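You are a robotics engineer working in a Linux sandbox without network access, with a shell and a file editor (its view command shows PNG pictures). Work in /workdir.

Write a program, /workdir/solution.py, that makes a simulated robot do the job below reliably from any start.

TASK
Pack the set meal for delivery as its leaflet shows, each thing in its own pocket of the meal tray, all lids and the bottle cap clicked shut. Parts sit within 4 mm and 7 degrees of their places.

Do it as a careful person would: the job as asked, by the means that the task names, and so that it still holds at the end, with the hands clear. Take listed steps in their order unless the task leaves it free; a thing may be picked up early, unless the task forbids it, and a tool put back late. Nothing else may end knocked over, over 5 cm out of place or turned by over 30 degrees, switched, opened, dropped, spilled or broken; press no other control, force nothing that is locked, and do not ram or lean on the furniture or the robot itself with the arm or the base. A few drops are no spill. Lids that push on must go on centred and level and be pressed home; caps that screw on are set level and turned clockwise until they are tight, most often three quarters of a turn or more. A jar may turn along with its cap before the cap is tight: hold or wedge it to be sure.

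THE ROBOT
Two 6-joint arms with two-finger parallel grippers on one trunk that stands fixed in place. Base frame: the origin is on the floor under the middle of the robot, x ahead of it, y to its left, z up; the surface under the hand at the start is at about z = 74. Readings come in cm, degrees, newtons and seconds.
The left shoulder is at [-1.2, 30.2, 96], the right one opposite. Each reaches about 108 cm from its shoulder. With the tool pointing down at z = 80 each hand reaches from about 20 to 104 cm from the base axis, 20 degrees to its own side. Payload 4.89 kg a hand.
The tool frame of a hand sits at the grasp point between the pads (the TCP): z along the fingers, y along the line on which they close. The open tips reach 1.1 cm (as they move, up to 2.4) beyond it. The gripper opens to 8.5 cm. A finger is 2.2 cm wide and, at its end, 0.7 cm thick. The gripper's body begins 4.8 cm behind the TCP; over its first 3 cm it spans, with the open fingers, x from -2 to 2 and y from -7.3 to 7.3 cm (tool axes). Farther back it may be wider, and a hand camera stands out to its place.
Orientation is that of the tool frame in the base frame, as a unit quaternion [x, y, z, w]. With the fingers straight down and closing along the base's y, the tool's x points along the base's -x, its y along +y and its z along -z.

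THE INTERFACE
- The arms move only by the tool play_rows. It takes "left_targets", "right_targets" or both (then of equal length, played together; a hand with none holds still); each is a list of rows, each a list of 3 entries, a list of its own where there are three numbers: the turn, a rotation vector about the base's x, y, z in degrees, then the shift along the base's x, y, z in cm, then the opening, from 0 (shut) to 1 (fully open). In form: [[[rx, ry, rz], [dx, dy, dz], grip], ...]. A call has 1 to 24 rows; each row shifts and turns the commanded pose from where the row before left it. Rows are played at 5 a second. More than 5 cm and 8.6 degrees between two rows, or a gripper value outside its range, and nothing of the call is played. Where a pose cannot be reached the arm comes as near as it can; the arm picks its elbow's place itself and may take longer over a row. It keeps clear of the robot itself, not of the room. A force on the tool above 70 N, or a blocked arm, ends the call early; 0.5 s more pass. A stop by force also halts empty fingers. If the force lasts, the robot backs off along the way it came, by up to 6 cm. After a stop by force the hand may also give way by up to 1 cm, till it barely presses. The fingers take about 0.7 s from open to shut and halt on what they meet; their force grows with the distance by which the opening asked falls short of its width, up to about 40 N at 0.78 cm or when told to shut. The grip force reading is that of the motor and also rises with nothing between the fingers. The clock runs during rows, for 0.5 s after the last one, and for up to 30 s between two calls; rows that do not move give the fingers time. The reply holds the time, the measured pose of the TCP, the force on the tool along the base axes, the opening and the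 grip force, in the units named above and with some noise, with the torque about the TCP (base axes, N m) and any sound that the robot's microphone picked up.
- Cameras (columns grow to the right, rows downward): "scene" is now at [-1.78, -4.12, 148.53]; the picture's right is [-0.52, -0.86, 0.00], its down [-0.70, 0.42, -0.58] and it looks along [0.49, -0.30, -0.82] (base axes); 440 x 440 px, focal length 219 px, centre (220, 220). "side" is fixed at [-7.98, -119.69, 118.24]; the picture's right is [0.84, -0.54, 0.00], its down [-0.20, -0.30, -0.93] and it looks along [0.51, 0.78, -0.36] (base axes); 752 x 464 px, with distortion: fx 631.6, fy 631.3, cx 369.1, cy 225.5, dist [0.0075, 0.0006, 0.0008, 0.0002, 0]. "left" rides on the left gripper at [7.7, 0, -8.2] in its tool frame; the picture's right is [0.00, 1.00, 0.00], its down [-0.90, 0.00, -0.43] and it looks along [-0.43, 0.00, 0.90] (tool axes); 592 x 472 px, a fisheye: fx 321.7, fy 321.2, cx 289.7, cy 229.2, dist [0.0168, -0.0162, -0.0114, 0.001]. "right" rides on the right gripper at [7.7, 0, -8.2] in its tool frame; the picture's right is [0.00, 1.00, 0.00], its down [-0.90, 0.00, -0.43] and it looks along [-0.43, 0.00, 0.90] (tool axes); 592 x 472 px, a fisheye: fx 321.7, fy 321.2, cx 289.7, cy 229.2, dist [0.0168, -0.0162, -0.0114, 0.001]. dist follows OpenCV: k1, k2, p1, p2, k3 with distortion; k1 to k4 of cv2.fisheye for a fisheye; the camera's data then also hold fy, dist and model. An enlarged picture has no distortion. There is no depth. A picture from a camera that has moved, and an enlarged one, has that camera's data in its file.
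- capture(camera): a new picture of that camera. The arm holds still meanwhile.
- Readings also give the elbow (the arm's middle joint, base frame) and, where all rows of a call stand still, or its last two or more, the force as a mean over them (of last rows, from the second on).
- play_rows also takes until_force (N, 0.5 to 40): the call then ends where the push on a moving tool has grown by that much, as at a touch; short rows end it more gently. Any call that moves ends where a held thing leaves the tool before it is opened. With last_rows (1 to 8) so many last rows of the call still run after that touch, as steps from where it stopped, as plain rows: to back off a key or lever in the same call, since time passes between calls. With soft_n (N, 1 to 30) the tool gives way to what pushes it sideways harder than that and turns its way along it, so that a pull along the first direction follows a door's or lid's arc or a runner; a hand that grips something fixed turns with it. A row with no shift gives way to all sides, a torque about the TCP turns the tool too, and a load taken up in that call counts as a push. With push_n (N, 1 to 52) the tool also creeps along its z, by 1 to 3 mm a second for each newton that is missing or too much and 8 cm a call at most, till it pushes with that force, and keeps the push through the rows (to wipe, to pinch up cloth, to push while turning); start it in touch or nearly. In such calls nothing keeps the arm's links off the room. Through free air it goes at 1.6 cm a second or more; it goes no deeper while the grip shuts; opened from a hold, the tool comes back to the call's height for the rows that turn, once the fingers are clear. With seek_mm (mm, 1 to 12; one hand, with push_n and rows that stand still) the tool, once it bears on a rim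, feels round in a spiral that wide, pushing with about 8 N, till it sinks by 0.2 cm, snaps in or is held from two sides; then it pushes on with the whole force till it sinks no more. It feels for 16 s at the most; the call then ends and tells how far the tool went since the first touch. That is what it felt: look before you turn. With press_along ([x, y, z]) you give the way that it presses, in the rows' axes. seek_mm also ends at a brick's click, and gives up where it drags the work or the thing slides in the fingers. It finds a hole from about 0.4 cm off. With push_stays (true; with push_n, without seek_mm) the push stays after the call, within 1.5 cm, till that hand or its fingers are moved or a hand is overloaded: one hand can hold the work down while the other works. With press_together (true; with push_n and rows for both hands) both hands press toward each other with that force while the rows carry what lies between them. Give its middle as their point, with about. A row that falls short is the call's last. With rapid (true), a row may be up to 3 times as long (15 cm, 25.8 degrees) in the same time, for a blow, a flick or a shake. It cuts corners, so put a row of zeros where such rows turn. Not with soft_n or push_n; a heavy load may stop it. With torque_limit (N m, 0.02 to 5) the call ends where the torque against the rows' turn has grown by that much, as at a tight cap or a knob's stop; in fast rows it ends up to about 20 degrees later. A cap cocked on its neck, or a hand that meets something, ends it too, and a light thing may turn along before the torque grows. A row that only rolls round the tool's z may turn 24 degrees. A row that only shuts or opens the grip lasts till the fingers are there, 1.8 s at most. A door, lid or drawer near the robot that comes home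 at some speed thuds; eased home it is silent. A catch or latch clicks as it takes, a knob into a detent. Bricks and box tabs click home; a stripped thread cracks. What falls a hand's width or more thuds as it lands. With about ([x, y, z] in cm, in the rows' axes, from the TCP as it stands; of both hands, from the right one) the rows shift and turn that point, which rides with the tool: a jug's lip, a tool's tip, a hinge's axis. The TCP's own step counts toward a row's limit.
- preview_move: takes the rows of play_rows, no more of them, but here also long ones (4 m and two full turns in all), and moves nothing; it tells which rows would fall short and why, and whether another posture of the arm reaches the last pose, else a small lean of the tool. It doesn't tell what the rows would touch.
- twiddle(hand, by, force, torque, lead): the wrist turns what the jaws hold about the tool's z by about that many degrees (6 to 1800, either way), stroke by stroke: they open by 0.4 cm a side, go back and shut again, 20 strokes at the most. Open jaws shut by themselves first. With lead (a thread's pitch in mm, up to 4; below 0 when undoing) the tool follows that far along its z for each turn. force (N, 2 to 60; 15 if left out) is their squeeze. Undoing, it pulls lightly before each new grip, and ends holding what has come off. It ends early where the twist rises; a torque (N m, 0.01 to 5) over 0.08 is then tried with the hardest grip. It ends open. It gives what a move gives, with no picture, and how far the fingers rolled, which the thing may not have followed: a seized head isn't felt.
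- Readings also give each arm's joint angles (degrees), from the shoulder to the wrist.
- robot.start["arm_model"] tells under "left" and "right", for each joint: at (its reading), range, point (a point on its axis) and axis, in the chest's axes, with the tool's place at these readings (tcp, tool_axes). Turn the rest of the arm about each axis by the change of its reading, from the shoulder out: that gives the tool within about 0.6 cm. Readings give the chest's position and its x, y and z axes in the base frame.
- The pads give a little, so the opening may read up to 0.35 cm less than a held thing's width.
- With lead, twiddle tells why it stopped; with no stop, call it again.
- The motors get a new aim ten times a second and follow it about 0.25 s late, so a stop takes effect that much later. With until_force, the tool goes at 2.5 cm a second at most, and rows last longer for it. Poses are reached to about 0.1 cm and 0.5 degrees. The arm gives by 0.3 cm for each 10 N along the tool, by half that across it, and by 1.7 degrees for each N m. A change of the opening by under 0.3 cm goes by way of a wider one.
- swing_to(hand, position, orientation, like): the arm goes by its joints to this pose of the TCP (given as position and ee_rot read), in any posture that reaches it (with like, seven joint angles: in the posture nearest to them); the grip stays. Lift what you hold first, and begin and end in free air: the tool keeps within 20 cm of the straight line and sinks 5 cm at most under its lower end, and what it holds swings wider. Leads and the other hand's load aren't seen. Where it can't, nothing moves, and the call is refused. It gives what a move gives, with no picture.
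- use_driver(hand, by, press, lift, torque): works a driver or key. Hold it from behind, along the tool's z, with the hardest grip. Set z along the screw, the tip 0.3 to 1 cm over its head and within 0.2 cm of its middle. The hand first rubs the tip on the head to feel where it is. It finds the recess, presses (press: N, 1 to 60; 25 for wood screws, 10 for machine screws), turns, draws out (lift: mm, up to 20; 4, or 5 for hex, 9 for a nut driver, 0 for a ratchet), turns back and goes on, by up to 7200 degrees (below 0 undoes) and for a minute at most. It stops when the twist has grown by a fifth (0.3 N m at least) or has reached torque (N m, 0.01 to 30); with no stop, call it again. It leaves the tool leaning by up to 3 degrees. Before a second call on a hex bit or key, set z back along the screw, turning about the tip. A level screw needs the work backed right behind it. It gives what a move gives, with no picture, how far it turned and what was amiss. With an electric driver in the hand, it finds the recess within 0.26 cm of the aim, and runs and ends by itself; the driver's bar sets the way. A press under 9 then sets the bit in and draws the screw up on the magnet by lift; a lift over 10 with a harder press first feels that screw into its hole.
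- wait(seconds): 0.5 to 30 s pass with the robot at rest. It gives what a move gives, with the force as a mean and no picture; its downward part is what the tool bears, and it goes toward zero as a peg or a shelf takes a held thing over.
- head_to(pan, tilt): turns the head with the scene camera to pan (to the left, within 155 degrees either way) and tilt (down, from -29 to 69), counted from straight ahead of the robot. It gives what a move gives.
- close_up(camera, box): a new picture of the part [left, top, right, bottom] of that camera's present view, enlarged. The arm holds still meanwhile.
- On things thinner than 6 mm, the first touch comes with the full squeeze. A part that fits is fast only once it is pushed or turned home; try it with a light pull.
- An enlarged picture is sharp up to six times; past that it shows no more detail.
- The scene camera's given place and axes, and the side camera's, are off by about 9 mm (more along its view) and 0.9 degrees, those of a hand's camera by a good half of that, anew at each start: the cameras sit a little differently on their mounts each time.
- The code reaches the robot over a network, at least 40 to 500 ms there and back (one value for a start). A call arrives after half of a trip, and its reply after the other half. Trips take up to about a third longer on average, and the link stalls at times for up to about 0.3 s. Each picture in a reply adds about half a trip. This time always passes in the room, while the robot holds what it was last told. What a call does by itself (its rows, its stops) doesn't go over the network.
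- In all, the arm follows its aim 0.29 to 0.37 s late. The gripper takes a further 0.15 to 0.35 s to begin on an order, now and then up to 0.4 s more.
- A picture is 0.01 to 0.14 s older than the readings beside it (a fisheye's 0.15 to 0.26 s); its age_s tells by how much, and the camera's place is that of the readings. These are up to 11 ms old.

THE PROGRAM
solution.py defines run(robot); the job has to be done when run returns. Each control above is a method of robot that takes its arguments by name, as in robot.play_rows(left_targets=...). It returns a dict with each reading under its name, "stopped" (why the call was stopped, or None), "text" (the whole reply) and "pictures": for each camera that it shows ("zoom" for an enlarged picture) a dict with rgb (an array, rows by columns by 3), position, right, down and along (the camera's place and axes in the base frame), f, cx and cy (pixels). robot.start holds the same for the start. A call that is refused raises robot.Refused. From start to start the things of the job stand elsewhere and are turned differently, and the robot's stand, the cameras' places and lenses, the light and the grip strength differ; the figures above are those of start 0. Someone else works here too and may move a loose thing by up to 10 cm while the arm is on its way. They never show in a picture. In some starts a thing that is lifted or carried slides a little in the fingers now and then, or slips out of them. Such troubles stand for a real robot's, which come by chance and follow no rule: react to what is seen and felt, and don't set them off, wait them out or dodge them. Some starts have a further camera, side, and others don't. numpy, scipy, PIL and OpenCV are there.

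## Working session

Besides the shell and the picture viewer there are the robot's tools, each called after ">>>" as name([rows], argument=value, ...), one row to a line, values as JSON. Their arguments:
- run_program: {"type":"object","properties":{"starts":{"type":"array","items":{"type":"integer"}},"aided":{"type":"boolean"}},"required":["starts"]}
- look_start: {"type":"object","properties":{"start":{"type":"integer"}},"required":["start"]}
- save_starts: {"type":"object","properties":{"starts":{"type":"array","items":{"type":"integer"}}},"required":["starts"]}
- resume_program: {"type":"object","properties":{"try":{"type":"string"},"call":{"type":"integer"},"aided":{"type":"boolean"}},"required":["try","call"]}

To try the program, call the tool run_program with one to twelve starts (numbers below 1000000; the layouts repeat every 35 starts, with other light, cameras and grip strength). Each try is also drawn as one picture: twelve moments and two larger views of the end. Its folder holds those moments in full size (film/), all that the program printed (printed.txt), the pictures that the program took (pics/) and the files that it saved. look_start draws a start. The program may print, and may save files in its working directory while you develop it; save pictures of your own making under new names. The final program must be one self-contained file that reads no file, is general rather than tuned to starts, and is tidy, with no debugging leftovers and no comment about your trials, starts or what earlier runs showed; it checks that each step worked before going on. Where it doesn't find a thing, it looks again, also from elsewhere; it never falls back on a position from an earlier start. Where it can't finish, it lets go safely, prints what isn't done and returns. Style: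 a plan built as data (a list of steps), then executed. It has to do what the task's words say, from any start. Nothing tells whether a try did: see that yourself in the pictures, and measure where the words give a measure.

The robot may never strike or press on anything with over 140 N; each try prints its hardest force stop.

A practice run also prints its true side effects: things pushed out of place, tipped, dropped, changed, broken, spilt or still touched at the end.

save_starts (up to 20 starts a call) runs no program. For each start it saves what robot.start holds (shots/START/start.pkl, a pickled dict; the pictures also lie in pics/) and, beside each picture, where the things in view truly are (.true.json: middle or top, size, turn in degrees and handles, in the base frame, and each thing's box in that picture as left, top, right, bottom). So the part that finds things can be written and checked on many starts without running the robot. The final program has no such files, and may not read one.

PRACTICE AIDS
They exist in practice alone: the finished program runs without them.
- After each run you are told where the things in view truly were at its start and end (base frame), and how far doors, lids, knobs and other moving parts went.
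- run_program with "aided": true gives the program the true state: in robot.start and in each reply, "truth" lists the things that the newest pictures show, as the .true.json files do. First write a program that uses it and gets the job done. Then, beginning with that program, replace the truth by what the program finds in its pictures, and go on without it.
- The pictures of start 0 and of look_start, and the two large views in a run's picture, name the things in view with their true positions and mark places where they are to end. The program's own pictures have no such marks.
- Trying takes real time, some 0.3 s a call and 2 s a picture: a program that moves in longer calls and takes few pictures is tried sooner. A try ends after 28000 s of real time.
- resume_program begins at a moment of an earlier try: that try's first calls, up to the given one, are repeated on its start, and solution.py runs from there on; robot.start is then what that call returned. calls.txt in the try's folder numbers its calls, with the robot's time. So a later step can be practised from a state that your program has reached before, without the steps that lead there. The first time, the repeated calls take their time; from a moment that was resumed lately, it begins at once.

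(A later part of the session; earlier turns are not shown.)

```bash
cd /workdir && cat src/b_geom.py src/c_view.py
```

```text
class Trouble(Exception):
    """A step did not work out."""


class OutOfReach(Trouble):
    """No hand can get at a thing as matters stand."""


# ---------------------------------------------------------------- geometry

def wrap(angle, period=360.0):
    return (angle + period / 2) % period - period / 2


def heading(angle):
    a = np.radians(angle)
    return np.stack([np.cos(a), np.sin(a)], -1)


def bearing(v):
    return np.degrees(np.arctan2(v[..., 1], v[..., 0]))


def turn2(angle):
    c, s = heading(angle)
    return np.array([[c, -s], [s, c]])


def turn3(axis, angle):
    vectors = np.outer(angle, np.eye(3)["xyz".index(axis)])
    return Rotation.from_rotvec(vectors, degrees=True).as_matrix().reshape(*np.shape(angle), 3, 3)


def lift3(xy, z):
    xy = np.asarray(xy, float)
    return np.concatenate([xy, np.broadcast_to(z, xy.shape[:-1])[..., None]], -1)


def length(v):
    return np.linalg.norm(v, axis=-1)


def outline(long, wide, corner=0.0, step=0.25):
    """Points and outward normals round a circle (wide = 0) or along the straight sides of a box."""
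    if not wide:
        normals = heading(np.linspace(0, 360, max(24, int(np.pi * long / step)), endpoint=False))
        return normals * long / 2, normals
    points, normals = [], []
    for normal, out, side in (((1, 0), long, wide), ((-1, 0), long, wide), ((0, 1), wide, long), ((0, -1), wide, long)):
        half = side / 2 - corner
        along = np.linspace(-half, half, max(7, int(2 * half / step)))
        points.append(np.multiply(normal, out / 2) + np.outer(along, (-normal[1], normal[0])))
        normals.append(np.tile(normal, (len(along), 1)))
    return np.vstack(points), np.vstack(normals).astype(float)


def outside(local, long, wide):
    """Signed distance of points from a circle (wide = 0) or a box about the origin."""
    if not wide:
        return length(local) - long / 2
    over = np.abs(local) - (long / 2, wide / 2)
    return length(np.maximum(over, 0)) + np.minimum(over.max(-1), 0)


FINGERS_DOWN = np.diag([-1.0, 1.0, -1.0])


@dataclass
class Pose:
    """A place and the axes of a frame, or arrays of them."""
    place: np.ndarray
    axes: np.ndarray

    @staticmethod
    def of(place, yaw, lean=0.0):
        """The hand's camera faces along `yaw`; `lean` tips the fingers toward the camera's side."""
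        return Pose(np.array(place, float), turn3("z", yaw) @ FINGERS_DOWN @ turn3("y", lean))

    @staticmethod
    def stack(poses):
        return Pose(np.array([pose.place for pose in poses]), np.array([pose.axes for pose in poses]))

    @property
    def yaw(self):
        return float(bearing(self.axes[:2, 1])) - 90.0

    @property
    def lean(self):
        return float(np.degrees(np.arctan2(self.axes[2, 0], -self.axes[2, 2])))

    def shifted(self, shift):
        return Pose(self.place + shift, self.axes)

    def raised(self, rise):
        return self.shifted((0, 0, rise))

    def at_height(self, z):
        return Pose(lift3(self.place[..., :2], z), self.axes)

    def __getitem__(self, index):
        return Pose(self.place[index], self.axes[index])

    def carry(self, points):
        return points @ self.axes.T + self.place

    def __matmul__(self, other):
        return Pose(self.place + self.axes @ other.place, self.axes @ other.axes)

    def inverse(self):
        return Pose(-self.axes.T @ self.place, self.axes.T)


@dataclass
class Grid:
    """A square raster over the table; rows run along y, columns along x."""
    centre: np.ndarray
    half: float
    cell: float

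    def __post_init__(self):
        self.size = 2 * int(round(self.half / self.cell)) + 1
        axis = (np.arange(self.size) - self.size // 2) * self.cell
        self.xy = np.stack(np.meshgrid(axis, axis), -1) + self.centre
        axis = axis[0] + (4 * np.arange(-1, self.size // 4 + 2) + 1.5) * self.cell
        self.coarse = np.stack(np.meshgrid(axis, axis), -1) + self.centre

    def refine(self, values):
        """Spreads smooth values from the coarse points over all cells."""
        fine = cv2.resize(values.astype(np.float32), None, fx=4, fy=4, interpolation=cv2.INTER_LINEAR)
        return np.ascontiguousarray(fine[4:4 + self.size, 4:4 + self.size])

    def index(self, xy):
        ij = np.round((np.asarray(xy) - self.centre) / self.cell).astype(int) + self.size // 2
        ij = np.clip(ij, 0, self.size - 1)
        return ij[..., 1], ij[..., 0]


# ---------------------------------------------------------------- the gripper's shape

FULL_OPENING = 8.5


def tip_reach(opening):
    """How far the fingertips stand beyond the TCP."""
    return float(np.interp(opening, [0, 2.1, 3.4, 4.7, 5.9, 7.2, 8.5], [2.42, 2.40, 2.33, 2.15, 1.91, 1.58, 1.08]))


def gripper_boxes(opening):
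    """The fingers, their links and the palm as (low, high) corners in the tool frame."""
    tip, gap = tip_reach(opening), opening / 2
    boxes = [((-3.8, -4.3, -9.0), (3.8, 4.3, -7.0)), ((-2.0, -2.5, -7.0), (2.0, 2.5, -5.5)), ((-0.7, -2.5, -5.5), (0.7, 2.5, -4.8))]
    for x, y0, y1, z0, z1 in ((1.1, gap, gap + 0.75, tip - 1.9, tip),
                              (1.1, gap, gap + 1.4, tip - 3.8, tip - 1.9),
                              (1.6, gap, gap + 2.4, tip - 5.0, tip - 3.8),
                              (2.0, 0.75 * gap, gap + 3.3, -7.8, tip - 5.0)):
        boxes += [((-x, y0, z0), (x, y1, z1)), ((-x, -y1, z0), (x, -y0, z1))]
    return np.array(boxes)


def box_points(low, high, step):
    """Points spread over the surface of a box."""
    axes = [np.linspace(a, b, int(np.ceil((b - a) / step)) + 1) for a, b in zip(low, high)]
    points = np.stack(np.meshgrid(*axes), -1).reshape(-1, 3)
    return points[(np.isclose(points, low) | np.isclose(points, high)).any(1)]


@cache
def hand_shape(opening):
    """The hand as points and radii in the tool frame: the gripper's skin, then balls for its body and camera."""
    skin = np.vstack([box_points(low, high, 1.15 if high[2] > -1.5 else 2.2) for low, high in gripper_boxes(opening)])
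    balls = np.array([(0, 0, -11, 4.8), (0, 0, -15, 4.8), (0, 0, -19, 4.8), (8.0, 0, -9.6, 3.0), (4.5, 0, -12, 3.0)])
    return np.vstack([skin, balls[:, :3]]), np.r_[np.zeros(len(skin)), balls[:, 3]]


# Weights that spread balls along the arm, from the elbow over the wrist's joints.
ARM_BLEND = np.vstack([np.linspace(np.eye(4)[k], np.eye(4)[k + 1], count + 1)[1:] for k, count in enumerate((8, 3, 2))])


# ---------------------------------------------------------------- pictures

TABLE_TINT = np.float32([-0.22, 0.125])  # the blue table's chroma under white light


class View:
    """A picture with its camera. `mount` corrects the stated camera pose: a shift and a turn in its own axes."""

    def __init__(self, reply, camera, tool=None, opening=FULL_OPENING, mount=np.zeros(6), cast=np.zeros(2)):
        self.picture = picture = reply["pictures"][camera]
        self.camera, self.tool, self.opening = camera, tool, opening
        self.rgb = np.asarray(picture["rgb"], np.float32)
        self.focal = np.array([picture["f"], picture.get("fy", picture["f"])])
        self.middle = np.array([picture["cx"], picture["cy"]]) - 0.5
        self.fisheye = picture["dist"] if picture.get("model") == "fisheye" else None
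        u, _, v = np.linalg.svd(np.stack([picture["right"], picture["down"], picture["along"]], 1))
        self.stated_axes = u @ v
        self.remount(mount)
        self.usable = self.find_usable()
        self.rebalance(cast)

    def remount(self, mount):
        self.place = np.asarray(self.picture["position"], float) + self.stated_axes @ mount[:3]
        self.axes = self.stated_axes @ Rotation.from_rotvec(mount[3:], degrees=True).as_matrix()

    def stretch(self, angle):
        k, s = self.fisheye, angle * angle
        return 1 + s * (k[0] + s * (k[1] + s * (k[2] + s * k[3])))

    def project(self, points):
        q = (points - self.place) @ self.axes
        if self.fisheye is None:
            scale = 1 / np.maximum(q[..., 2], 1e-3)
        else:
            radius = np.hypot(q[..., 0], q[..., 1]) + 1e-9
            angle = np.minimum(np.arctan2(radius, q[..., 2]), 1.3)
            scale = angle * self.stretch(angle) / radius
        return q[..., :2] * scale[..., None] * self.focal + self.middle

    def rays(self, pixels):
        """Unit rays through pixels, in the camera's own axes."""
        q = (pixels - self.middle) / self.focal
        if self.fisheye is None:
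            return lift3(q, 1.0) / length(lift3(q, 1.0))[..., None]
        radius = length(q) + 1e-9
        angle = radius
        for _ in range(8):
            angle = radius / self.stretch(angle)
        return lift3(q * (np.sin(angle) / radius)[..., None], np.cos(angle))

    def land(self, rays, z):
        """Where rays meet the level plane at height z."""
        way = rays @ self.axes.T
        return self.place[:2] + way[:, :2] * ((z - self.place[2]) / way[:, 2])[:, None]

    def find_usable(self):
        """The pixels that show the room, not the lens's rim or the hand's own gripper."""
        rows, cols = self.rgb.shape[:2]
        usable = np.zeros((rows, cols), np.uint8)
        usable[2:-2, 2:-2] = 1
        if self.fisheye is not None:
            v, u = np.mgrid[:rows, :cols]
            usable[np.hypot(u - self.middle[0], v - self.middle[1]) > 0.97 * self.focal[0]] = 0
        if self.tool is not None:
            for low, high in gripper_boxes(self.opening)[1:]:
                usable[self.silhouette(self.tool.carry(box_points(low - 0.05, high + 0.05, 1.0)))] = 0
        return usable

    def rebalance(self, cast):
        """Takes the camera's colour cast out, and notes how light the table is."""
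        gains = np.exp([-cast[0], 0, -cast[1]]).astype(np.float32)
        self.rgb = (np.asarray(self.picture["rgb"], np.float32) + 12) * gains - 12
        rgb = self.rgb[::4, ::4][self.usable[::4, ::4] > 0]
        red, blue = chroma(rgb).T
        bare = (blue - red > 0.14) & (red < -0.05) & (blue > 0) & (rgb[:, 1] > 50)
        self.table_light = float(np.median(rgb[bare, 1])) if bare.sum() > 100 else 160.0

    def sample(self, points, image=None):
        """What the picture (or an image made from it) shows at a 2-d array of points, and where it shows them."""
        return self.read(self.project(points).astype(np.float32), self.rgb if image is None else image)

    def read(self, pixels, image):
        values = cv2.remap(image, pixels, None, cv2.INTER_LINEAR, borderMode=cv2.BORDER_REPLICATE)
        return values, cv2.remap(self.usable, pixels, None, cv2.INTER_NEAREST) > 0

    def plane(self, grid, z):
        """The pixels of a level grid's cells, and how steeply each is seen (0 to 1)."""
        points = lift3(grid.coarse, z)
        way = self.place - points
        steep = np.clip((way[..., 2] / length(way) - 0.5) / 0.35, 0, 1)
        return grid.refine(self.project(points)), grid.refine(steep)

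    def silhouette(self, points):
        mask = np.zeros(self.rgb.shape[:2], np.uint8)
        pixels = np.round(np.clip(self.project(points), -3000, 3000)).astype(np.int32)
        return cv2.fillConvexPoly(mask, cv2.convexHull(pixels), 1) > 0

    def hide(self, kind, pose, margin):
        """Leaves out the pixels that a thing covers; of a lid that can be seen through, only its skirt."""
        covered = self.silhouette(pose.carry(kind.corners(margin)))
        if kind.see_through:
            window = outline(kind.length - 0.7, kind.width and kind.width - 0.7)[0]
            covered &= ~np.logical_and(*(self.silhouette(pose.carry(lift3(window, z))) for z in (0.0, kind.height)))
        self.usable[covered] = 0


def chroma(rgb):
    """Red over green and blue over green, as logarithms: nearly the same in light and in shade."""
    logs = np.log(np.maximum(rgb, 0) + 12.0)
    return np.stack([logs[..., 0] - logs[..., 1], logs[..., 2] - logs[..., 1]], -1)


def colour_cast(views):
    """The commonest chroma among a camera's nearly grey pixels: that of paper and walls."""
    rgb = np.vstack([cv2.blur(view.rgb, (3, 3))[::2, ::2][view.usable[::2, ::2] > 0] for view in views])
    tone = chroma(rgb[(rgb.min(1) > 120) & (rgb.max(1) < 248)])
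    not_table = np.exp(10 * np.minimum(tone[:, 0] - tone[:, 1], 0.05))
    counts, *edges = np.histogram2d(*tone.T, bins=np.arange(-0.105, 0.11, 0.01), weights=not_table)
    at = np.unravel_index(ndimage.gaussian_filter(counts, 0.7).argmax(), counts.shape)
    return np.array([edge[i] + 0.005 for edge, i in zip(edges, at)])


def redness(rgb):
    return np.clip((chroma(rgb)[..., 0] - 0.12) / 0.3, 0, 1) * (chroma(rgb)[..., 1] > -0.35) * (rgb[..., 0] > 35)


def correlate(image, kernel):
    return cv2.filter2D(image.astype(np.float32), -1, kernel.astype(np.float32), borderType=cv2.BORDER_CONSTANT)


def tamed(misfit):
    """Misfits whose squares grow only slowly beyond 1, so that stray edges count little."""
    return np.sign(misfit) * np.sqrt(np.log1p(misfit ** 2))


def peak_along(strength):
    """For each row, where it is strongest (to a fraction of a sample) and how strong; 0 if that is at an end."""
    rows, best = np.arange(len(strength)), strength.argmax(1)
    inner = np.clip(best, 1, strength.shape[1] - 2)
    before, top, after = (strength[rows, inner + k] for k in (-1, 0, 1))
    shift = np.clip(0.5 * (before - after) / np.minimum(before - 2 * top + after, -1e-6), -0.5, 0.5)
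    return inner + shift, np.where(best == inner, top, 0.0)


# ---------------------------------------------------------------- the tray

@dataclass
class Tray:
    xy: np.ndarray
    yaw: float
    top: float

    def to_base(self, local):
        return local @ turn2(self.yaw).T + self.xy

    def to_local(self, xy):
        return (xy - self.xy) @ turn2(self.yaw)

    def gap(self, xy):
        return outside(self.to_local(xy), *TRAY_SIZE)

    def hull(self, margin=0.0):
        rim = self.to_base(outline(*np.add(TRAY_SIZE, 2 * margin), step=3.0)[0])
        return np.vstack([lift3(rim, self.top), lift3(rim, TABLE)])

    def pocket(self, name):
        pocket = POCKETS[name]
        return self.to_base(np.array([pocket.x, pocket.y])), self.yaw + pocket.turn


def tray_pattern(cell):
    """Kernels that weigh the tray's red face against its pockets and surroundings, for each turn."""
    patch = Grid(np.zeros(2), 22, cell).xy
    kernels = {}
    for yaw in range(-180, 180, 4):
        local = patch @ turn2(yaw)
        edge = outside(local, *TRAY_SIZE)
        face = edge < 0
        for p in POCKETS.values():
            face &= outside((local - (p.x, p.y)) @ turn2(p.turn), p.length, p.width) > 0
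        rest = ~face & (edge < 2)
        kernels[yaw] = face / face.sum() - rest / rest.sum()
    return kernels


TRAY_CELL, LEAST_TRAY_MATCH = 0.7, 0.3
TRAY_PATTERN = tray_pattern(TRAY_CELL)


def spot_tray(views, centre, half, top):
    """The tray's rough pose from the pattern of its red face, and how well that pattern matches (0 to 1)."""
    grid = Grid(centre, half + 22, TRAY_CELL)
    rgb, seen = (np.array(part) for part in zip(*(view.sample(lift3(grid.xy, top)) for view in views)))
    evidence = ((redness(rgb) - 0.35) * seen).sum(0) / np.maximum(seen.sum(0), 1)
    best = (None, -np.inf)
    for yaw, kernel in TRAY_PATTERN.items():
        score = correlate(evidence, kernel)
        at = np.unravel_index(score.argmax(), score.shape)
        if score[at] > best[1]:
            best = (Tray(grid.xy[at].copy(), float(yaw), top), float(score[at]))
    return best


def tray_contour():
    """Points on the rims of the tray and of its pockets, with normals that point onto the red face."""
    points, normals = outline(*TRAY_SIZE, TRAY_CORNER + 0.3, 0.5)
    parts = [(points, -normals)]
    for p in POCKETS.values():
        points, normals = outline(p.length, p.width, 0.5, 0.4)
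        parts.append((points @ turn2(p.turn).T + (p.x, p.y), normals @ turn2(p.turn).T))
    return *(np.vstack(part) for part in zip(*parts)), np.arange(sum(len(part[0]) for part in parts)) >= len(parts[0][0])


TRAY_POINTS, TRAY_NORMALS, ON_POCKET = tray_contour()


def tray_edges(view, tray, span):
    """Finds the tray's edges near their expected places: contour indices, rays, and how many were looked for."""
    steps = np.linspace(-span - 0.15, span + 0.15, int((span + 0.15) / 0.02) + 1)
    away = (TRAY_NORMALS * (tray.to_local(view.place[:2]) - TRAY_POINTS)).sum(1) > 0
    index = np.flatnonzero(ON_POCKET | away)
    lines = lift3(tray.to_base(TRAY_POINTS[index, None] + TRAY_NORMALS[index, None] * steps[:, None]), tray.top)
    rgb, seen = view.sample(lines)
    seen = seen[:, steps > -0.1].all(1)
    rise = ndimage.gaussian_filter1d(rgb[..., 0] - 0.5 * rgb[..., 1], 1.5, axis=1, order=1) / 0.04
    at, strength = peak_along(rise)
    rows = np.arange(len(index))
    face = rgb[rows, np.minimum(at.astype(int) + 6, len(steps) - 1)]
    good = seen & (strength > 25) & (redness(face) > 0.3)
    points = lines[:, 0] + (lines[:, 1] - lines[:, 0]) * at[:, None]
    return index[good], view.rays(view.project(points[good])), int(seen.sum())


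def tray_misfit(view, tray, index, rays):
    return ((tray.to_local(view.land(rays, tray.top)) - TRAY_POINTS[index]) * TRAY_NORMALS[index]).sum(1)


def fit_tray(views, tray, focus=None, mount=None, spans=(0.5, 0.25, 0.15)):
    """Refines the tray's pose, best near the point in focus, and the camera's mount if one is given.

    Returns the tray, the mount, the share of its edges in view that agree, and their number.
    """
    weight = 1 / np.hypot(1, length(tray.to_base(TRAY_POINTS) - focus) / 7) if focus is not None else np.ones(len(TRAY_POINTS))
    first = np.r_[tray.xy, tray.yaw, [] if mount is None else mount]
    centre = np.r_[first[:3], np.zeros(len(first) - 3)]
    firmness = 1.0 if focus is None else np.array([6.0, 6.0, 1.2])  # so that a few stray edges cannot shift it

    def unpack(x):
        for view in views if mount is not None else ():
            view.remount(x[3:])
        return Tray(x[:2].copy(), float(x[2]), tray.top)

    def misfits(x, edges):
        guess = unpack(x)
        return np.concatenate([tray_misfit(v, guess, index, rays) for v, (index, rays, _) in zip(views, edges)])

    x = first
    for span in spans:
        edges = [tray_edges(view, unpack(x), span) for view in views]
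        weights = weight[np.concatenate([index for index, _, _ in edges])]
        x = least_squares(lambda x: np.r_[weights * tamed(misfits(x, edges) / (0.2 * span)), firmness * (x - centre)], x, max_nfev=30).x
    agree = int((np.abs(misfits(x, edges)) < 0.1).sum())
    return unpack(x), x[3:], agree / max(sum(e[2] for e in edges), 1), agree
```

```bash
cd /workdir && cat src/d_find.py src/d_find2.py
```

```text
# ---------------------------------------------------------------- the things

LEAST_MATCH = 0.3
LEAST_FIT, CLEAR_FIT = 0.16, 0.36
SLID_GAIN = 1.15  # a thing counts as slid in the fingers where that fits its picture so much better


@dataclass(eq=False)
class Thing:
    kind: Kind
    xy: np.ndarray
    yaw: float
    foot: float
    score: float = 1.0

    @property
    def pose(self):
        return Pose(lift3(self.xy, self.foot), turn3("z", self.yaw))

    @property
    def top(self):
        return self.foot + self.kind.height

    def hull(self, margin=0.0):
        return self.pose.carry(self.kind.corners(margin))

    def gap(self, xy):
        """Distance of points from its footprint."""
        return outside((xy - self.xy) @ turn2(self.yaw), self.kind.length, self.kind.width)


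def colour_features(rgb, table_light):
    tone = chroma(rgb)
    light = np.log((rgb[..., 0] + rgb[..., 1] + rgb[..., 2] + 36) / (3 * table_light + 28))
    return np.concatenate([tone, light[..., None], (tone @ TABLE_TINT / (TABLE_TINT @ TABLE_TINT))[..., None]], -1)


def within(value, limits, softness):
    return np.clip(np.minimum(value - limits[0], limits[1] - value) / softness + 0.5, 0, 1)


def colour_match(features, colour):
    match = (within(length(features[..., :2]), colour.saturation, 0.07)
             * within(features[..., 2], colour.light, 0.12) * within(features[..., 3], colour.tint, 0.25))
    if colour.hue:
        middle = np.mean(colour.hue)
        match = match * within(middle + wrap(bearing(features[..., :2]) - middle), colour.hue, 10.0)
    return match


def bare_table(view, tint=0.33):
    """The pixels that show nothing but the table: of its tint, and without outlines."""
    rgb = cv2.GaussianBlur(view.rgb, (0, 0), 1.0)
    clipped = view.picture["rgb"][..., 2] > 245
    rgb[..., 2] = np.where(clipped, np.maximum(rgb[..., 2], 1.7 * rgb[..., 1] - 0.7 * rgb[..., 0]), rgb[..., 2])
    features = colour_features(rgb, view.table_light)
    astray = length(features[..., :2] - features[..., 3:] * TABLE_TINT)
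    slope = np.hypot(*np.gradient(features[..., 2]))
    return (features[..., 3] > tint) & (astray < 0.08) & (features[..., 2] > -1.0) & (slope < 0.022) & (view.usable > 0)


def bare_share(views, grid, tint):
    """For each cell, the share of the views of it that show bare table there."""
    votes = count = 0
    for view in views:
        bare, seen = view.read(view.plane(grid, TABLE)[0], bare_table(view, tint).astype(np.float32))
        votes, count = votes + bare * seen, count + seen
    return votes / np.maximum(count, 1)


class Layer:
    """What several views agree on in one level plane: colours, and edges with their (doubled) direction."""

    def __init__(self, views, grid, z):
        colours, edges = np.zeros((grid.size, grid.size, 4), np.float32), np.zeros((grid.size, grid.size, 2), np.float32)
        weight = np.zeros((grid.size, grid.size), np.float32)
        for view in views:
            pixels, steep = view.plane(grid, z)
            rgb, seen = view.read(pixels, view.rgb)
            trust = cv2.erode(seen.astype(np.float32), np.ones((5, 5))) * steep ** 2
            if not trust.any():
                continue
            left, top, wide, high = cv2.boundingRect((trust > 0).astype(np.uint8))
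            part = np.s_[top:top + high, left:left + wide]
            rgb, trust = cv2.GaussianBlur(rgb[part], (0, 0), 0.7), trust[part]
            dx, dy = (cv2.Sobel(rgb, -1, *order, scale=1 / 8) for order in ((1, 0), (0, 1)))
            xx, yy, xy = (np.einsum("ijk,ijk->ij", a, b) for a, b in ((dx, dx), (dy, dy), (dx, dy)))
            colours[part] += colour_features(rgb, view.table_light) * trust[..., None]
            edges[part] += np.stack([xx - yy, 2 * xy], -1) * (trust / (xx + yy + 80.0))[..., None]
            weight[part] += trust
        self.grid, self.seen = grid, weight > 1e-3
        self.colours, self.edges = (total / np.maximum(weight, 1e-4)[..., None] for total in (colours, edges))

    def match(self, face, yaws):
        """For each turn, a map of how well this face fits at each cell (0 to 1)."""
        cell = self.grid.cell
        patch = Grid(np.zeros(2), np.hypot(face.length, face.width) / 2 + 1.6, cell).xy
        coloured = colour_match(self.colours, face.colour) * self.seen
        narrow = face.width or face.length
        for yaw in yaws:
            edge = outside(patch @ turn2(yaw), face.length, face.width)
            slope = np.stack(np.gradient(edge)[::-1], -1)
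            line = np.exp(-(edge / (0.8 * cell)) ** 2)
            double = heading(2 * bearing(slope)) * (line / line.sum())[..., None]
            core, halo = edge < -0.15 * narrow, (edge > min(0.5, 0.2 * narrow)) & (edge < min(1.5, 0.6 * narrow))
            crisp = sum(correlate(self.edges[..., k], double[..., k]) for k in (0, 1))
            blob = correlate(coloured, core / core.sum() - face.apart * halo / halo.sum())
            yield np.maximum(crisp, 0) ** face.crisp * np.maximum(blob, 0) ** (1 - face.crisp)


def spot_things(views, kinds, grid, foot, allowed=True):
    """The likeliest places of things of these kinds that stand at height `foot`, best first."""
    layers = {z: Layer(views, grid, foot + z) for z in {face.z for kind in kinds for face in kind.faces}}
    bare = np.minimum(4 * bare_share(views, grid, 0.4), 1)
    found = []
    for kind in kinds:
        yaws = np.arange(0, 180, min(8.0, 60 / kind.length) if kind.width else 180)
        best, turns = np.zeros((2, grid.size, grid.size))
        for yaw, *scores in zip(yaws, *(layers[face.z].match(face, yaws) for face in kind.faces)):
            score = np.prod(scores, 0) ** (1 / len(scores)) * allowed
            turns[score > best] = yaw
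            best = np.maximum(best, score)
        for _ in range(kind.count + 7):
            at = np.unravel_index(best.argmax(), best.shape)
            thing = Thing(kind, grid.xy[at].copy(), float(turns[at]), foot, float(best[at]))
            gap = thing.gap(grid.xy)
            best[gap < 1.0] = 0
            if foot == TABLE:
                thing.score *= min(0.3 + 1.4 * bare[(gap > 1.0) & (gap < 2.5)].mean(), 1)
            found.append(thing)
    return sorted(found, key=lambda thing: -thing.score)


def choose_apart(candidates, wanted, standing):
    """The best candidates that make up the wanted kinds without overlapping each other or what is known to stand."""
    chosen, wanted = [], list(wanted)
    for thing in candidates:
        clear = all(other.gap(thing.hull(-0.3)[:, :2]).min() > 0 and thing.gap(other.xy) > 0 for other in standing + chosen)
        if thing.kind in wanted and thing.score > LEAST_MATCH and clear:
            wanted.remove(thing.kind)
            chosen.append(thing)
    return chosen


class Trace:
    """A thing's rings as one view should show them: their points, pixels, outward normals in the picture, and shading."""

    def __init__(self, view, kind, pose):
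        eye, parts = pose.inverse().carry(view.place), []
        for ring in kind.rings:
            points, normals = outline(ring.length, ring.width, ring.corner + 0.1, 0.15)
            if ring.bulge:
                fan = heading(np.arange(3, 360, 6))
                points, normals = np.vstack([points, np.sign(fan) * (ring.length / 2, ring.width / 2)]), np.vstack([normals, fan])
            points, normals = lift3(points, ring.z), lift3(normals, 0.0)
            facing = (normals * (eye - points)).sum(1) / length(eye - points)
            keep = {"all": facing < 2, "far": facing < 0.05 * ring.bulge, "near": facing > 0.12}[ring.side]
            outward = np.cross(np.cross((0, 0, 1), normals), eye - points)
            points = points + ring.bulge * outward / length(outward)[:, None]
            parts.append((points[keep], normals[keep], np.full(keep.sum(), ring.inside)))
        points, normals, shading = (np.concatenate(part) for part in zip(*parts))
        pixels = view.project(pose.carry(points))
        along = view.project(pose.carry(points + 0.01 * np.cross((0, 0, 1), normals))) - pixels
        across = along[:, ::-1] * (1, -1) / length(along)[:, None]
        across *= np.sign(((view.project(pose.carry(points + 0.01 * normals)) - pixels) * across).sum(1))[:, None]
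        seen = view.read(pixels[None].astype(np.float32), view.rgb)[1][0]
        self.view, self.points, self.pixels, self.across, self.shading = view, points[seen], pixels[seen], across[seen], shading[seen]

    def offsets(self, pose):
        """How many pixels outward each point would lie with the thing in another pose."""
        return ((self.view.project(pose.carry(self.points)) - self.pixels) * self.across).sum(1)

    def strength(self, steps):
        """How clear an edge of the right shading is (0 to 1), at these pixel steps along each normal."""
        lines = self.pixels[:, None] + self.across[:, None] * steps[:, None]
        along = self.across[:, None, ::-1] * (1, -1)
        rgb = sum(self.view.read((lines + k * along).astype(np.float32), self.view.rgb)[0] for k in (-1.5, 0, 1.5)) / 3
        slope = ndimage.gaussian_filter1d(np.sqrt(rgb + 10), 1.6, axis=1, order=1) / (steps[1] - steps[0])
        outward = slope.sum(-1) / 3 ** 0.5
        strength = np.choose(self.shading[:, None], [length(slope), -outward, outward]).clip(0)
        return strength / (strength + 0.55)


def moved(pose, twist, pivot):
    """The pose shifted by twist[:3] and turned by twist[3:] about a point."""
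    turn = Rotation.from_rotvec(twist[3:], degrees=True).as_matrix()
    return Pose(turn @ (pose.place - pivot) + pivot + twist[:3], turn @ pose.axes)


def side_weights(across):
    """One row for each side of an outline that is in view: weights that average over its points."""
    side = np.round(bearing(across) / 90).astype(int) % 4 == np.arange(4)[:, None]
    side = side[side.sum(1) > 3]
    return side / side.sum(1, keepdims=True)


def fit_thing(views, kind, pose, freedoms, pivot=None, scopes=(1.0, 0.25)):
    """Lays a thing's rings onto the pictures' edges. Each freedom is the largest twist it may have been moved by.

    Returns its pose and how well the rings then lie on clear edges on all sides (0 to 1).
    """
    freedoms, pivot = np.array(freedoms, float), pose.place if pivot is None else pivot
    amounts = np.zeros(len(freedoms))
    for scope in scopes + (0.0, 0.0):
        guess = moved(pose, amounts @ freedoms, pivot)
        traces = [trace for trace in (Trace(view, kind, guess) for view in views) if len(trace.pixels) > 12]
        if not traces:
            return pose, 0.0
        nudged = [moved(guess, 0.01 * twist, pivot) for twist in freedoms]
        effect = 100 * np.hstack([[trace.offsets(other) for other in nudged] for trace in traces]).T
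        reach, sides = np.abs(effect).max(0) * scope, side_weights(np.vstack([trace.across for trace in traces]))
        steps = np.arange(-np.ceil(reach.sum()) - 4.5, np.ceil(reach.sum()) + 4.6, 0.5)
        strength = np.vstack([trace.strength(steps) for trace in traces])
        if scope:
            axes = [np.linspace(-scope, scope, 2 * int(min(np.ceil(r / 1.2), 20)) + 1) for r in reach]
            trials = np.stack(np.meshgrid(*axes), -1).reshape(-1, len(axes))
            some = np.searchsorted(np.cumsum(sides.mean(0)), np.arange(0.005, 1, 0.01))
            at = np.round((trials @ effect[some].T - steps[0]) * 2).astype(int)
            fits = strength[some, at].mean(1) - 0.01 * ((amounts + trials) ** 2).sum(1)
            amounts = amounts + trials[fits.argmax()]
        else:
            at, clear = peak_along(strength[:, 5:-5])
            offsets = steps[5] + at / 2
            change = least_squares(lambda d: np.r_[clear * tamed((effect @ d - offsets) / 0.5), 0.5 * (amounts + d)],
                                   np.zeros(len(amounts))).x
            amounts = amounts + change
    shares = sides @ (clear * np.exp(-(effect @ change - offsets) ** 2))
    return moved(pose, amounts @ freedoms, pivot), float(np.exp(np.log(shares + 0.01).mean()))


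def fit_standing(view, thing, shift, turn):
    """The thing as this view shows it, if it stands within `shift` and `turn` of where it is believed to be."""
    kind = thing.kind
    if TABLE < thing.foot < TABLE + TRAY_TOP:
        kind = replace(kind, rings=[ring for ring in kind.rings if ring.z > kind.sink])
    step = min(shift, 1.0)
    freedoms = [(step, 0, 0, 0, 0, 0), (0, step, 0, 0, 0, 0)] + [(0, 0, 0, 0, 0, turn)] * bool(kind.width)
    starts = Grid(np.zeros(2), shift - step, 1.6).xy.reshape(-1, 2) @ turn2(thing.yaw).T
    pose, score = max((fit_thing([view], kind, thing.pose.shifted(lift3(start, 0.0)), freedoms) for start in starts),
                      key=lambda fit: fit[1])
    return replace(thing, xy=pose.place[:2], yaw=float(bearing(pose.axes[:2, 0])), score=score)


def fills_its_place(view, thing):
    """Whether the picture hides the table all along a thing, as it does unless the thing has been moved."""
    kind = thing.kind
    axis = np.outer(np.linspace(-0.46, 0.46, 24), (kind.faces[0].length, 0))
    bare, seen = view.sample(thing.pose.carry(lift3(axis, kind.faces[0].z))[None], bare_table(view).astype(np.float32))
    return kind.see_through or (thing.score > CLEAR_FIT and (bare * seen).sum() < 1.5)


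def fit_held(view, kind, pose):
    """The pose of a thing in the fingers, and its fit. It may have slid or tipped a little between the pads."""
    across, none = view.tool.axes[:, 1], np.zeros(3)
    pivot = view.tool.carry(np.array([0, 0, tip_reach(view.opening) - 0.6]))
    ahead, down = np.r_[np.cross(across, (0, 0, 1)), none], np.array([0, 0, -1.0, 0, 0, 0])
    aside, tip = np.r_[across, none], np.r_[none, across]
    turn = [(0, 0, 0, 0, 0, 2.0)] * bool(kind.width)
    firm, score = fit_thing([view], kind, pose, [0.4 * ahead, 0.3 * aside] + turn)

    def likeliest(starts, freedoms):
        fits = [fit_thing([view], kind, start, freedoms, pivot, scopes=(1.0,)) for start in starts]
        return max(fits, key=lambda fit: fit[1] - 0.04 * length(fit[0].place - pose.place)
                   - 0.6 * length(fit[0].axes[:, 2] - pose.axes[:, 2]))[0]

    angles = range(-6, 7, 2) if kind.length > 7 else [0]
    twists = [drop * down + shift * ahead for drop in (-0.7, 0, 0.7, 1.4) for shift in (-0.8, 0, 0.8)]
    slid = likeliest([moved(pose, twist, pivot) for twist in twists + [angle * tip for angle in angles]],
                     [0.5 * ahead, 0.4 * down, 0.25 * aside])
    slid = likeliest([moved(slid, angle / 2 * tip, pivot) for angle in angles], [0.4 * ahead, 0.3 * down] + turn)
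    slid, better = fit_thing([view], kind, slid, [0.5 * ahead, 0.3 * aside, 0.5 * down, 1.5 * tip] + turn, pivot, scopes=())
    tag_held(view, kind, pose, firm, score, slid, better)  #dbg
    tips = view.tool.carry(np.array([(side, 0, tip_reach(view.opening)) for side in (-1.1, 1.1)]))
    still_held = slid.inverse().carry(tips)[:, 2].min() < kind.widest[1] - 0.15
    return (slid, better) if still_held and better > SLID_GAIN * score + 0.02 else (firm, score)


# ---------------------------------------------------------------- things that have fallen

FALL_RADIUS = 13.0
LEAST_FALLEN_FIT, LEAST_LYING_MATCH = 0.22, 0.35
ON_ITS_SIDE = turn3("x", 90)


class Block:
    """Layers one above another: what several views agree on in the space over a part of the table."""
    RISE = 0.3

    def __init__(self, views, centre, half):
        self.grid = Grid(centre, half, 0.25)
        layers = [Layer(views, self.grid, TABLE + self.RISE * k) for k in range(42)]
        self.edges = np.array([cv2.GaussianBlur(layer.edges, (0, 0), 0.7) for layer in layers])
        self.colours, self.seen = np.array([layer.colours for layer in layers]), np.array([layer.seen for layer in layers])

    def index(self, poses, points):
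        points = poses.place[:, None] + points @ poses.axes.swapaxes(1, 2)
        levels = np.round((points[..., 2] - TABLE) / self.RISE).astype(int)
        return np.clip(levels, 0, len(self.seen) - 1), *self.grid.index(points[..., :2])

    def matcher(self, kind, lying):
        """A function that tells how well a thing's faces, or its sides, fit in each of many poses (0 to 1)."""
        parts = []
        for face in kind.sides if lying else kind.faces:
            def own(flat, face=face):
                return lift3(flat, kind.width / 2) @ ON_ITS_SIDE + (0, 0, face.z) if lying else lift3(flat, face.z)

            rim, normals = outline(face.length, face.width, step=(face.length + face.width) / 14)
            margin = 0.25 * (face.width or face.length)
            coloured = colour_match(self.colours, face.colour) * self.seen
            parts.append((face, coloured, own(rim), own(rim + normals) - own(rim),
                          own(0.6 * rim[::2]), own((rim + margin * normals)[1::2])))

        def match(poses):
            score = 1.0
            for face, coloured, rim, normals, core, halo in parts:
                double = heading(2 * bearing(normals @ poses.axes.swapaxes(1, 2)))
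                crisp = np.maximum((self.edges[self.index(poses, rim)] * double).sum(2).mean(1), 0)
                blob = coloured[self.index(poses, core)].mean(1) - 0.5 * face.apart * coloured[self.index(poses, halo)].mean(1)
                score *= crisp if kind.see_through else crisp ** face.crisp * np.maximum(blob, 0.03) ** (1 - face.crisp)
            return score ** (1 / len(parts))
        return match


def vacant(kind, poses, known):
    """For each pose, whether a thing could be there without being inside another, or being one that is known."""
    middle = poses.place + poses.axes[..., 2] * kind.height / 2
    free = (poses.place[..., 2, None] + poses.axes[..., 2, :] @ kind.corners()[::2].T).min(-1) > TABLE - 0.6
    for thing in known:
        free &= (thing.gap(middle[..., :2]) > -0.4) | (middle[..., 2] > thing.top - 0.5)
        if thing.kind is kind:
            free &= length(poses.place - thing.pose.place) > 1.5
    return free


def guess_poses(block, kind, lying, known):
    """The likeliest poses of a thing that may lean any way and rest at any height, with their matches, best first."""
    random, match = np.random.default_rng(0), block.matcher(kind, lying)
    rest, middle = ON_ITS_SIDE if lying else np.eye(3), np.array([0, 0, kind.height / 2 if lying else kind.faces[0].z])
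    lowest = TABLE + ((kind.width or kind.length) / 2 if lying else middle[2]) - 0.3
    tipping = np.degrees(np.arcsin(np.minimum(4.5 / np.array([kind.width or kind.length, kind.length]), 0.7)))
    low = np.r_[block.grid.centre - FALL_RADIUS, lowest, -180, -tipping[::-1]]
    high = np.r_[block.grid.centre + FALL_RADIUS, lowest + 5.5, 180, tipping[::-1]]

    def poses_of(x):
        axes = Rotation.from_euler("ZYX", x[:, 3:], degrees=True).as_matrix() @ rest
        return Pose(x[:, :3] - axes @ middle, axes)

    def scores_of(x):
        poses = poses_of(x)
        return match(poses) * vacant(kind, poses, known)

    def best_of(x):
        x = np.clip(x, low, high)
        return x[np.arange(len(x)), scores_of(x.reshape(-1, 6)).reshape(len(x), -1).argmax(1)]

    guesses = np.vstack([best_of(random.uniform(low, high, (20, 1500, 6))) for _ in range(20)])
    for spread in np.geomspace(1.0, 0.12, 10):
        jitter = random.normal(size=(len(guesses), 60, 6)) * spread * np.r_[0.8, 0.8, 0.8, 60 / kind.length, tipping[::-1] / 3]
        jitter[:, 0] = 0
        guesses = best_of(guesses[:, None] + jitter)
    scores, found = scores_of(guesses), []
    for _ in range(12):
        best = scores.argmax()
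        found.append((poses_of(guesses)[best], scores[best]))
        scores[length(guesses[:, :3] - guesses[best, :3]) < 0.7] = -1
    return found


def find_fallen(views, kind, centre, known):
    """The pose of a thing that has fallen about this place, or None."""
    block, fits = Block(views, centre, FALL_RADIUS + kind.length / 2), []
    known = [thing for thing in known if thing.gap(centre) < 1.5 * FALL_RADIUS]
    for pose, match in guess_poses(block, kind, False, known):
        pivot = pose.carry(np.array([0, 0, kind.faces[0].z]))
        shifts, turns = 0.4 * np.eye(6)[:3], np.hstack([np.zeros((3, 3)), pose.axes.T])[:3 if kind.width else 2]
        pose, _ = fit_thing(views, kind, pose, shifts, pivot, scopes=(1.0,))
        for _ in range(2):
            pose, fit = fit_thing(views, kind, pose, np.vstack([shifts, 5 * turns]), pivot, scopes=())
        if vacant(kind, pose, known):
            fits.append((fit * match, fit, pose))
    _, fit, pose = max(fits, key=lambda fit: fit[0], default=(0, 0, None))
    lying, match = guess_poses(block, kind, True, known)[0] if kind.sides else (None, 0)
    tag_fallen(kind, len(views), centre, known, sorted(fits, key=lambda f: -f[0]), lying, match)  #dbg
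    if match > LEAST_LYING_MATCH and fit < CLEAR_FIT:
        return lying
    return pose if fit > LEAST_FALLEN_FIT else None
```

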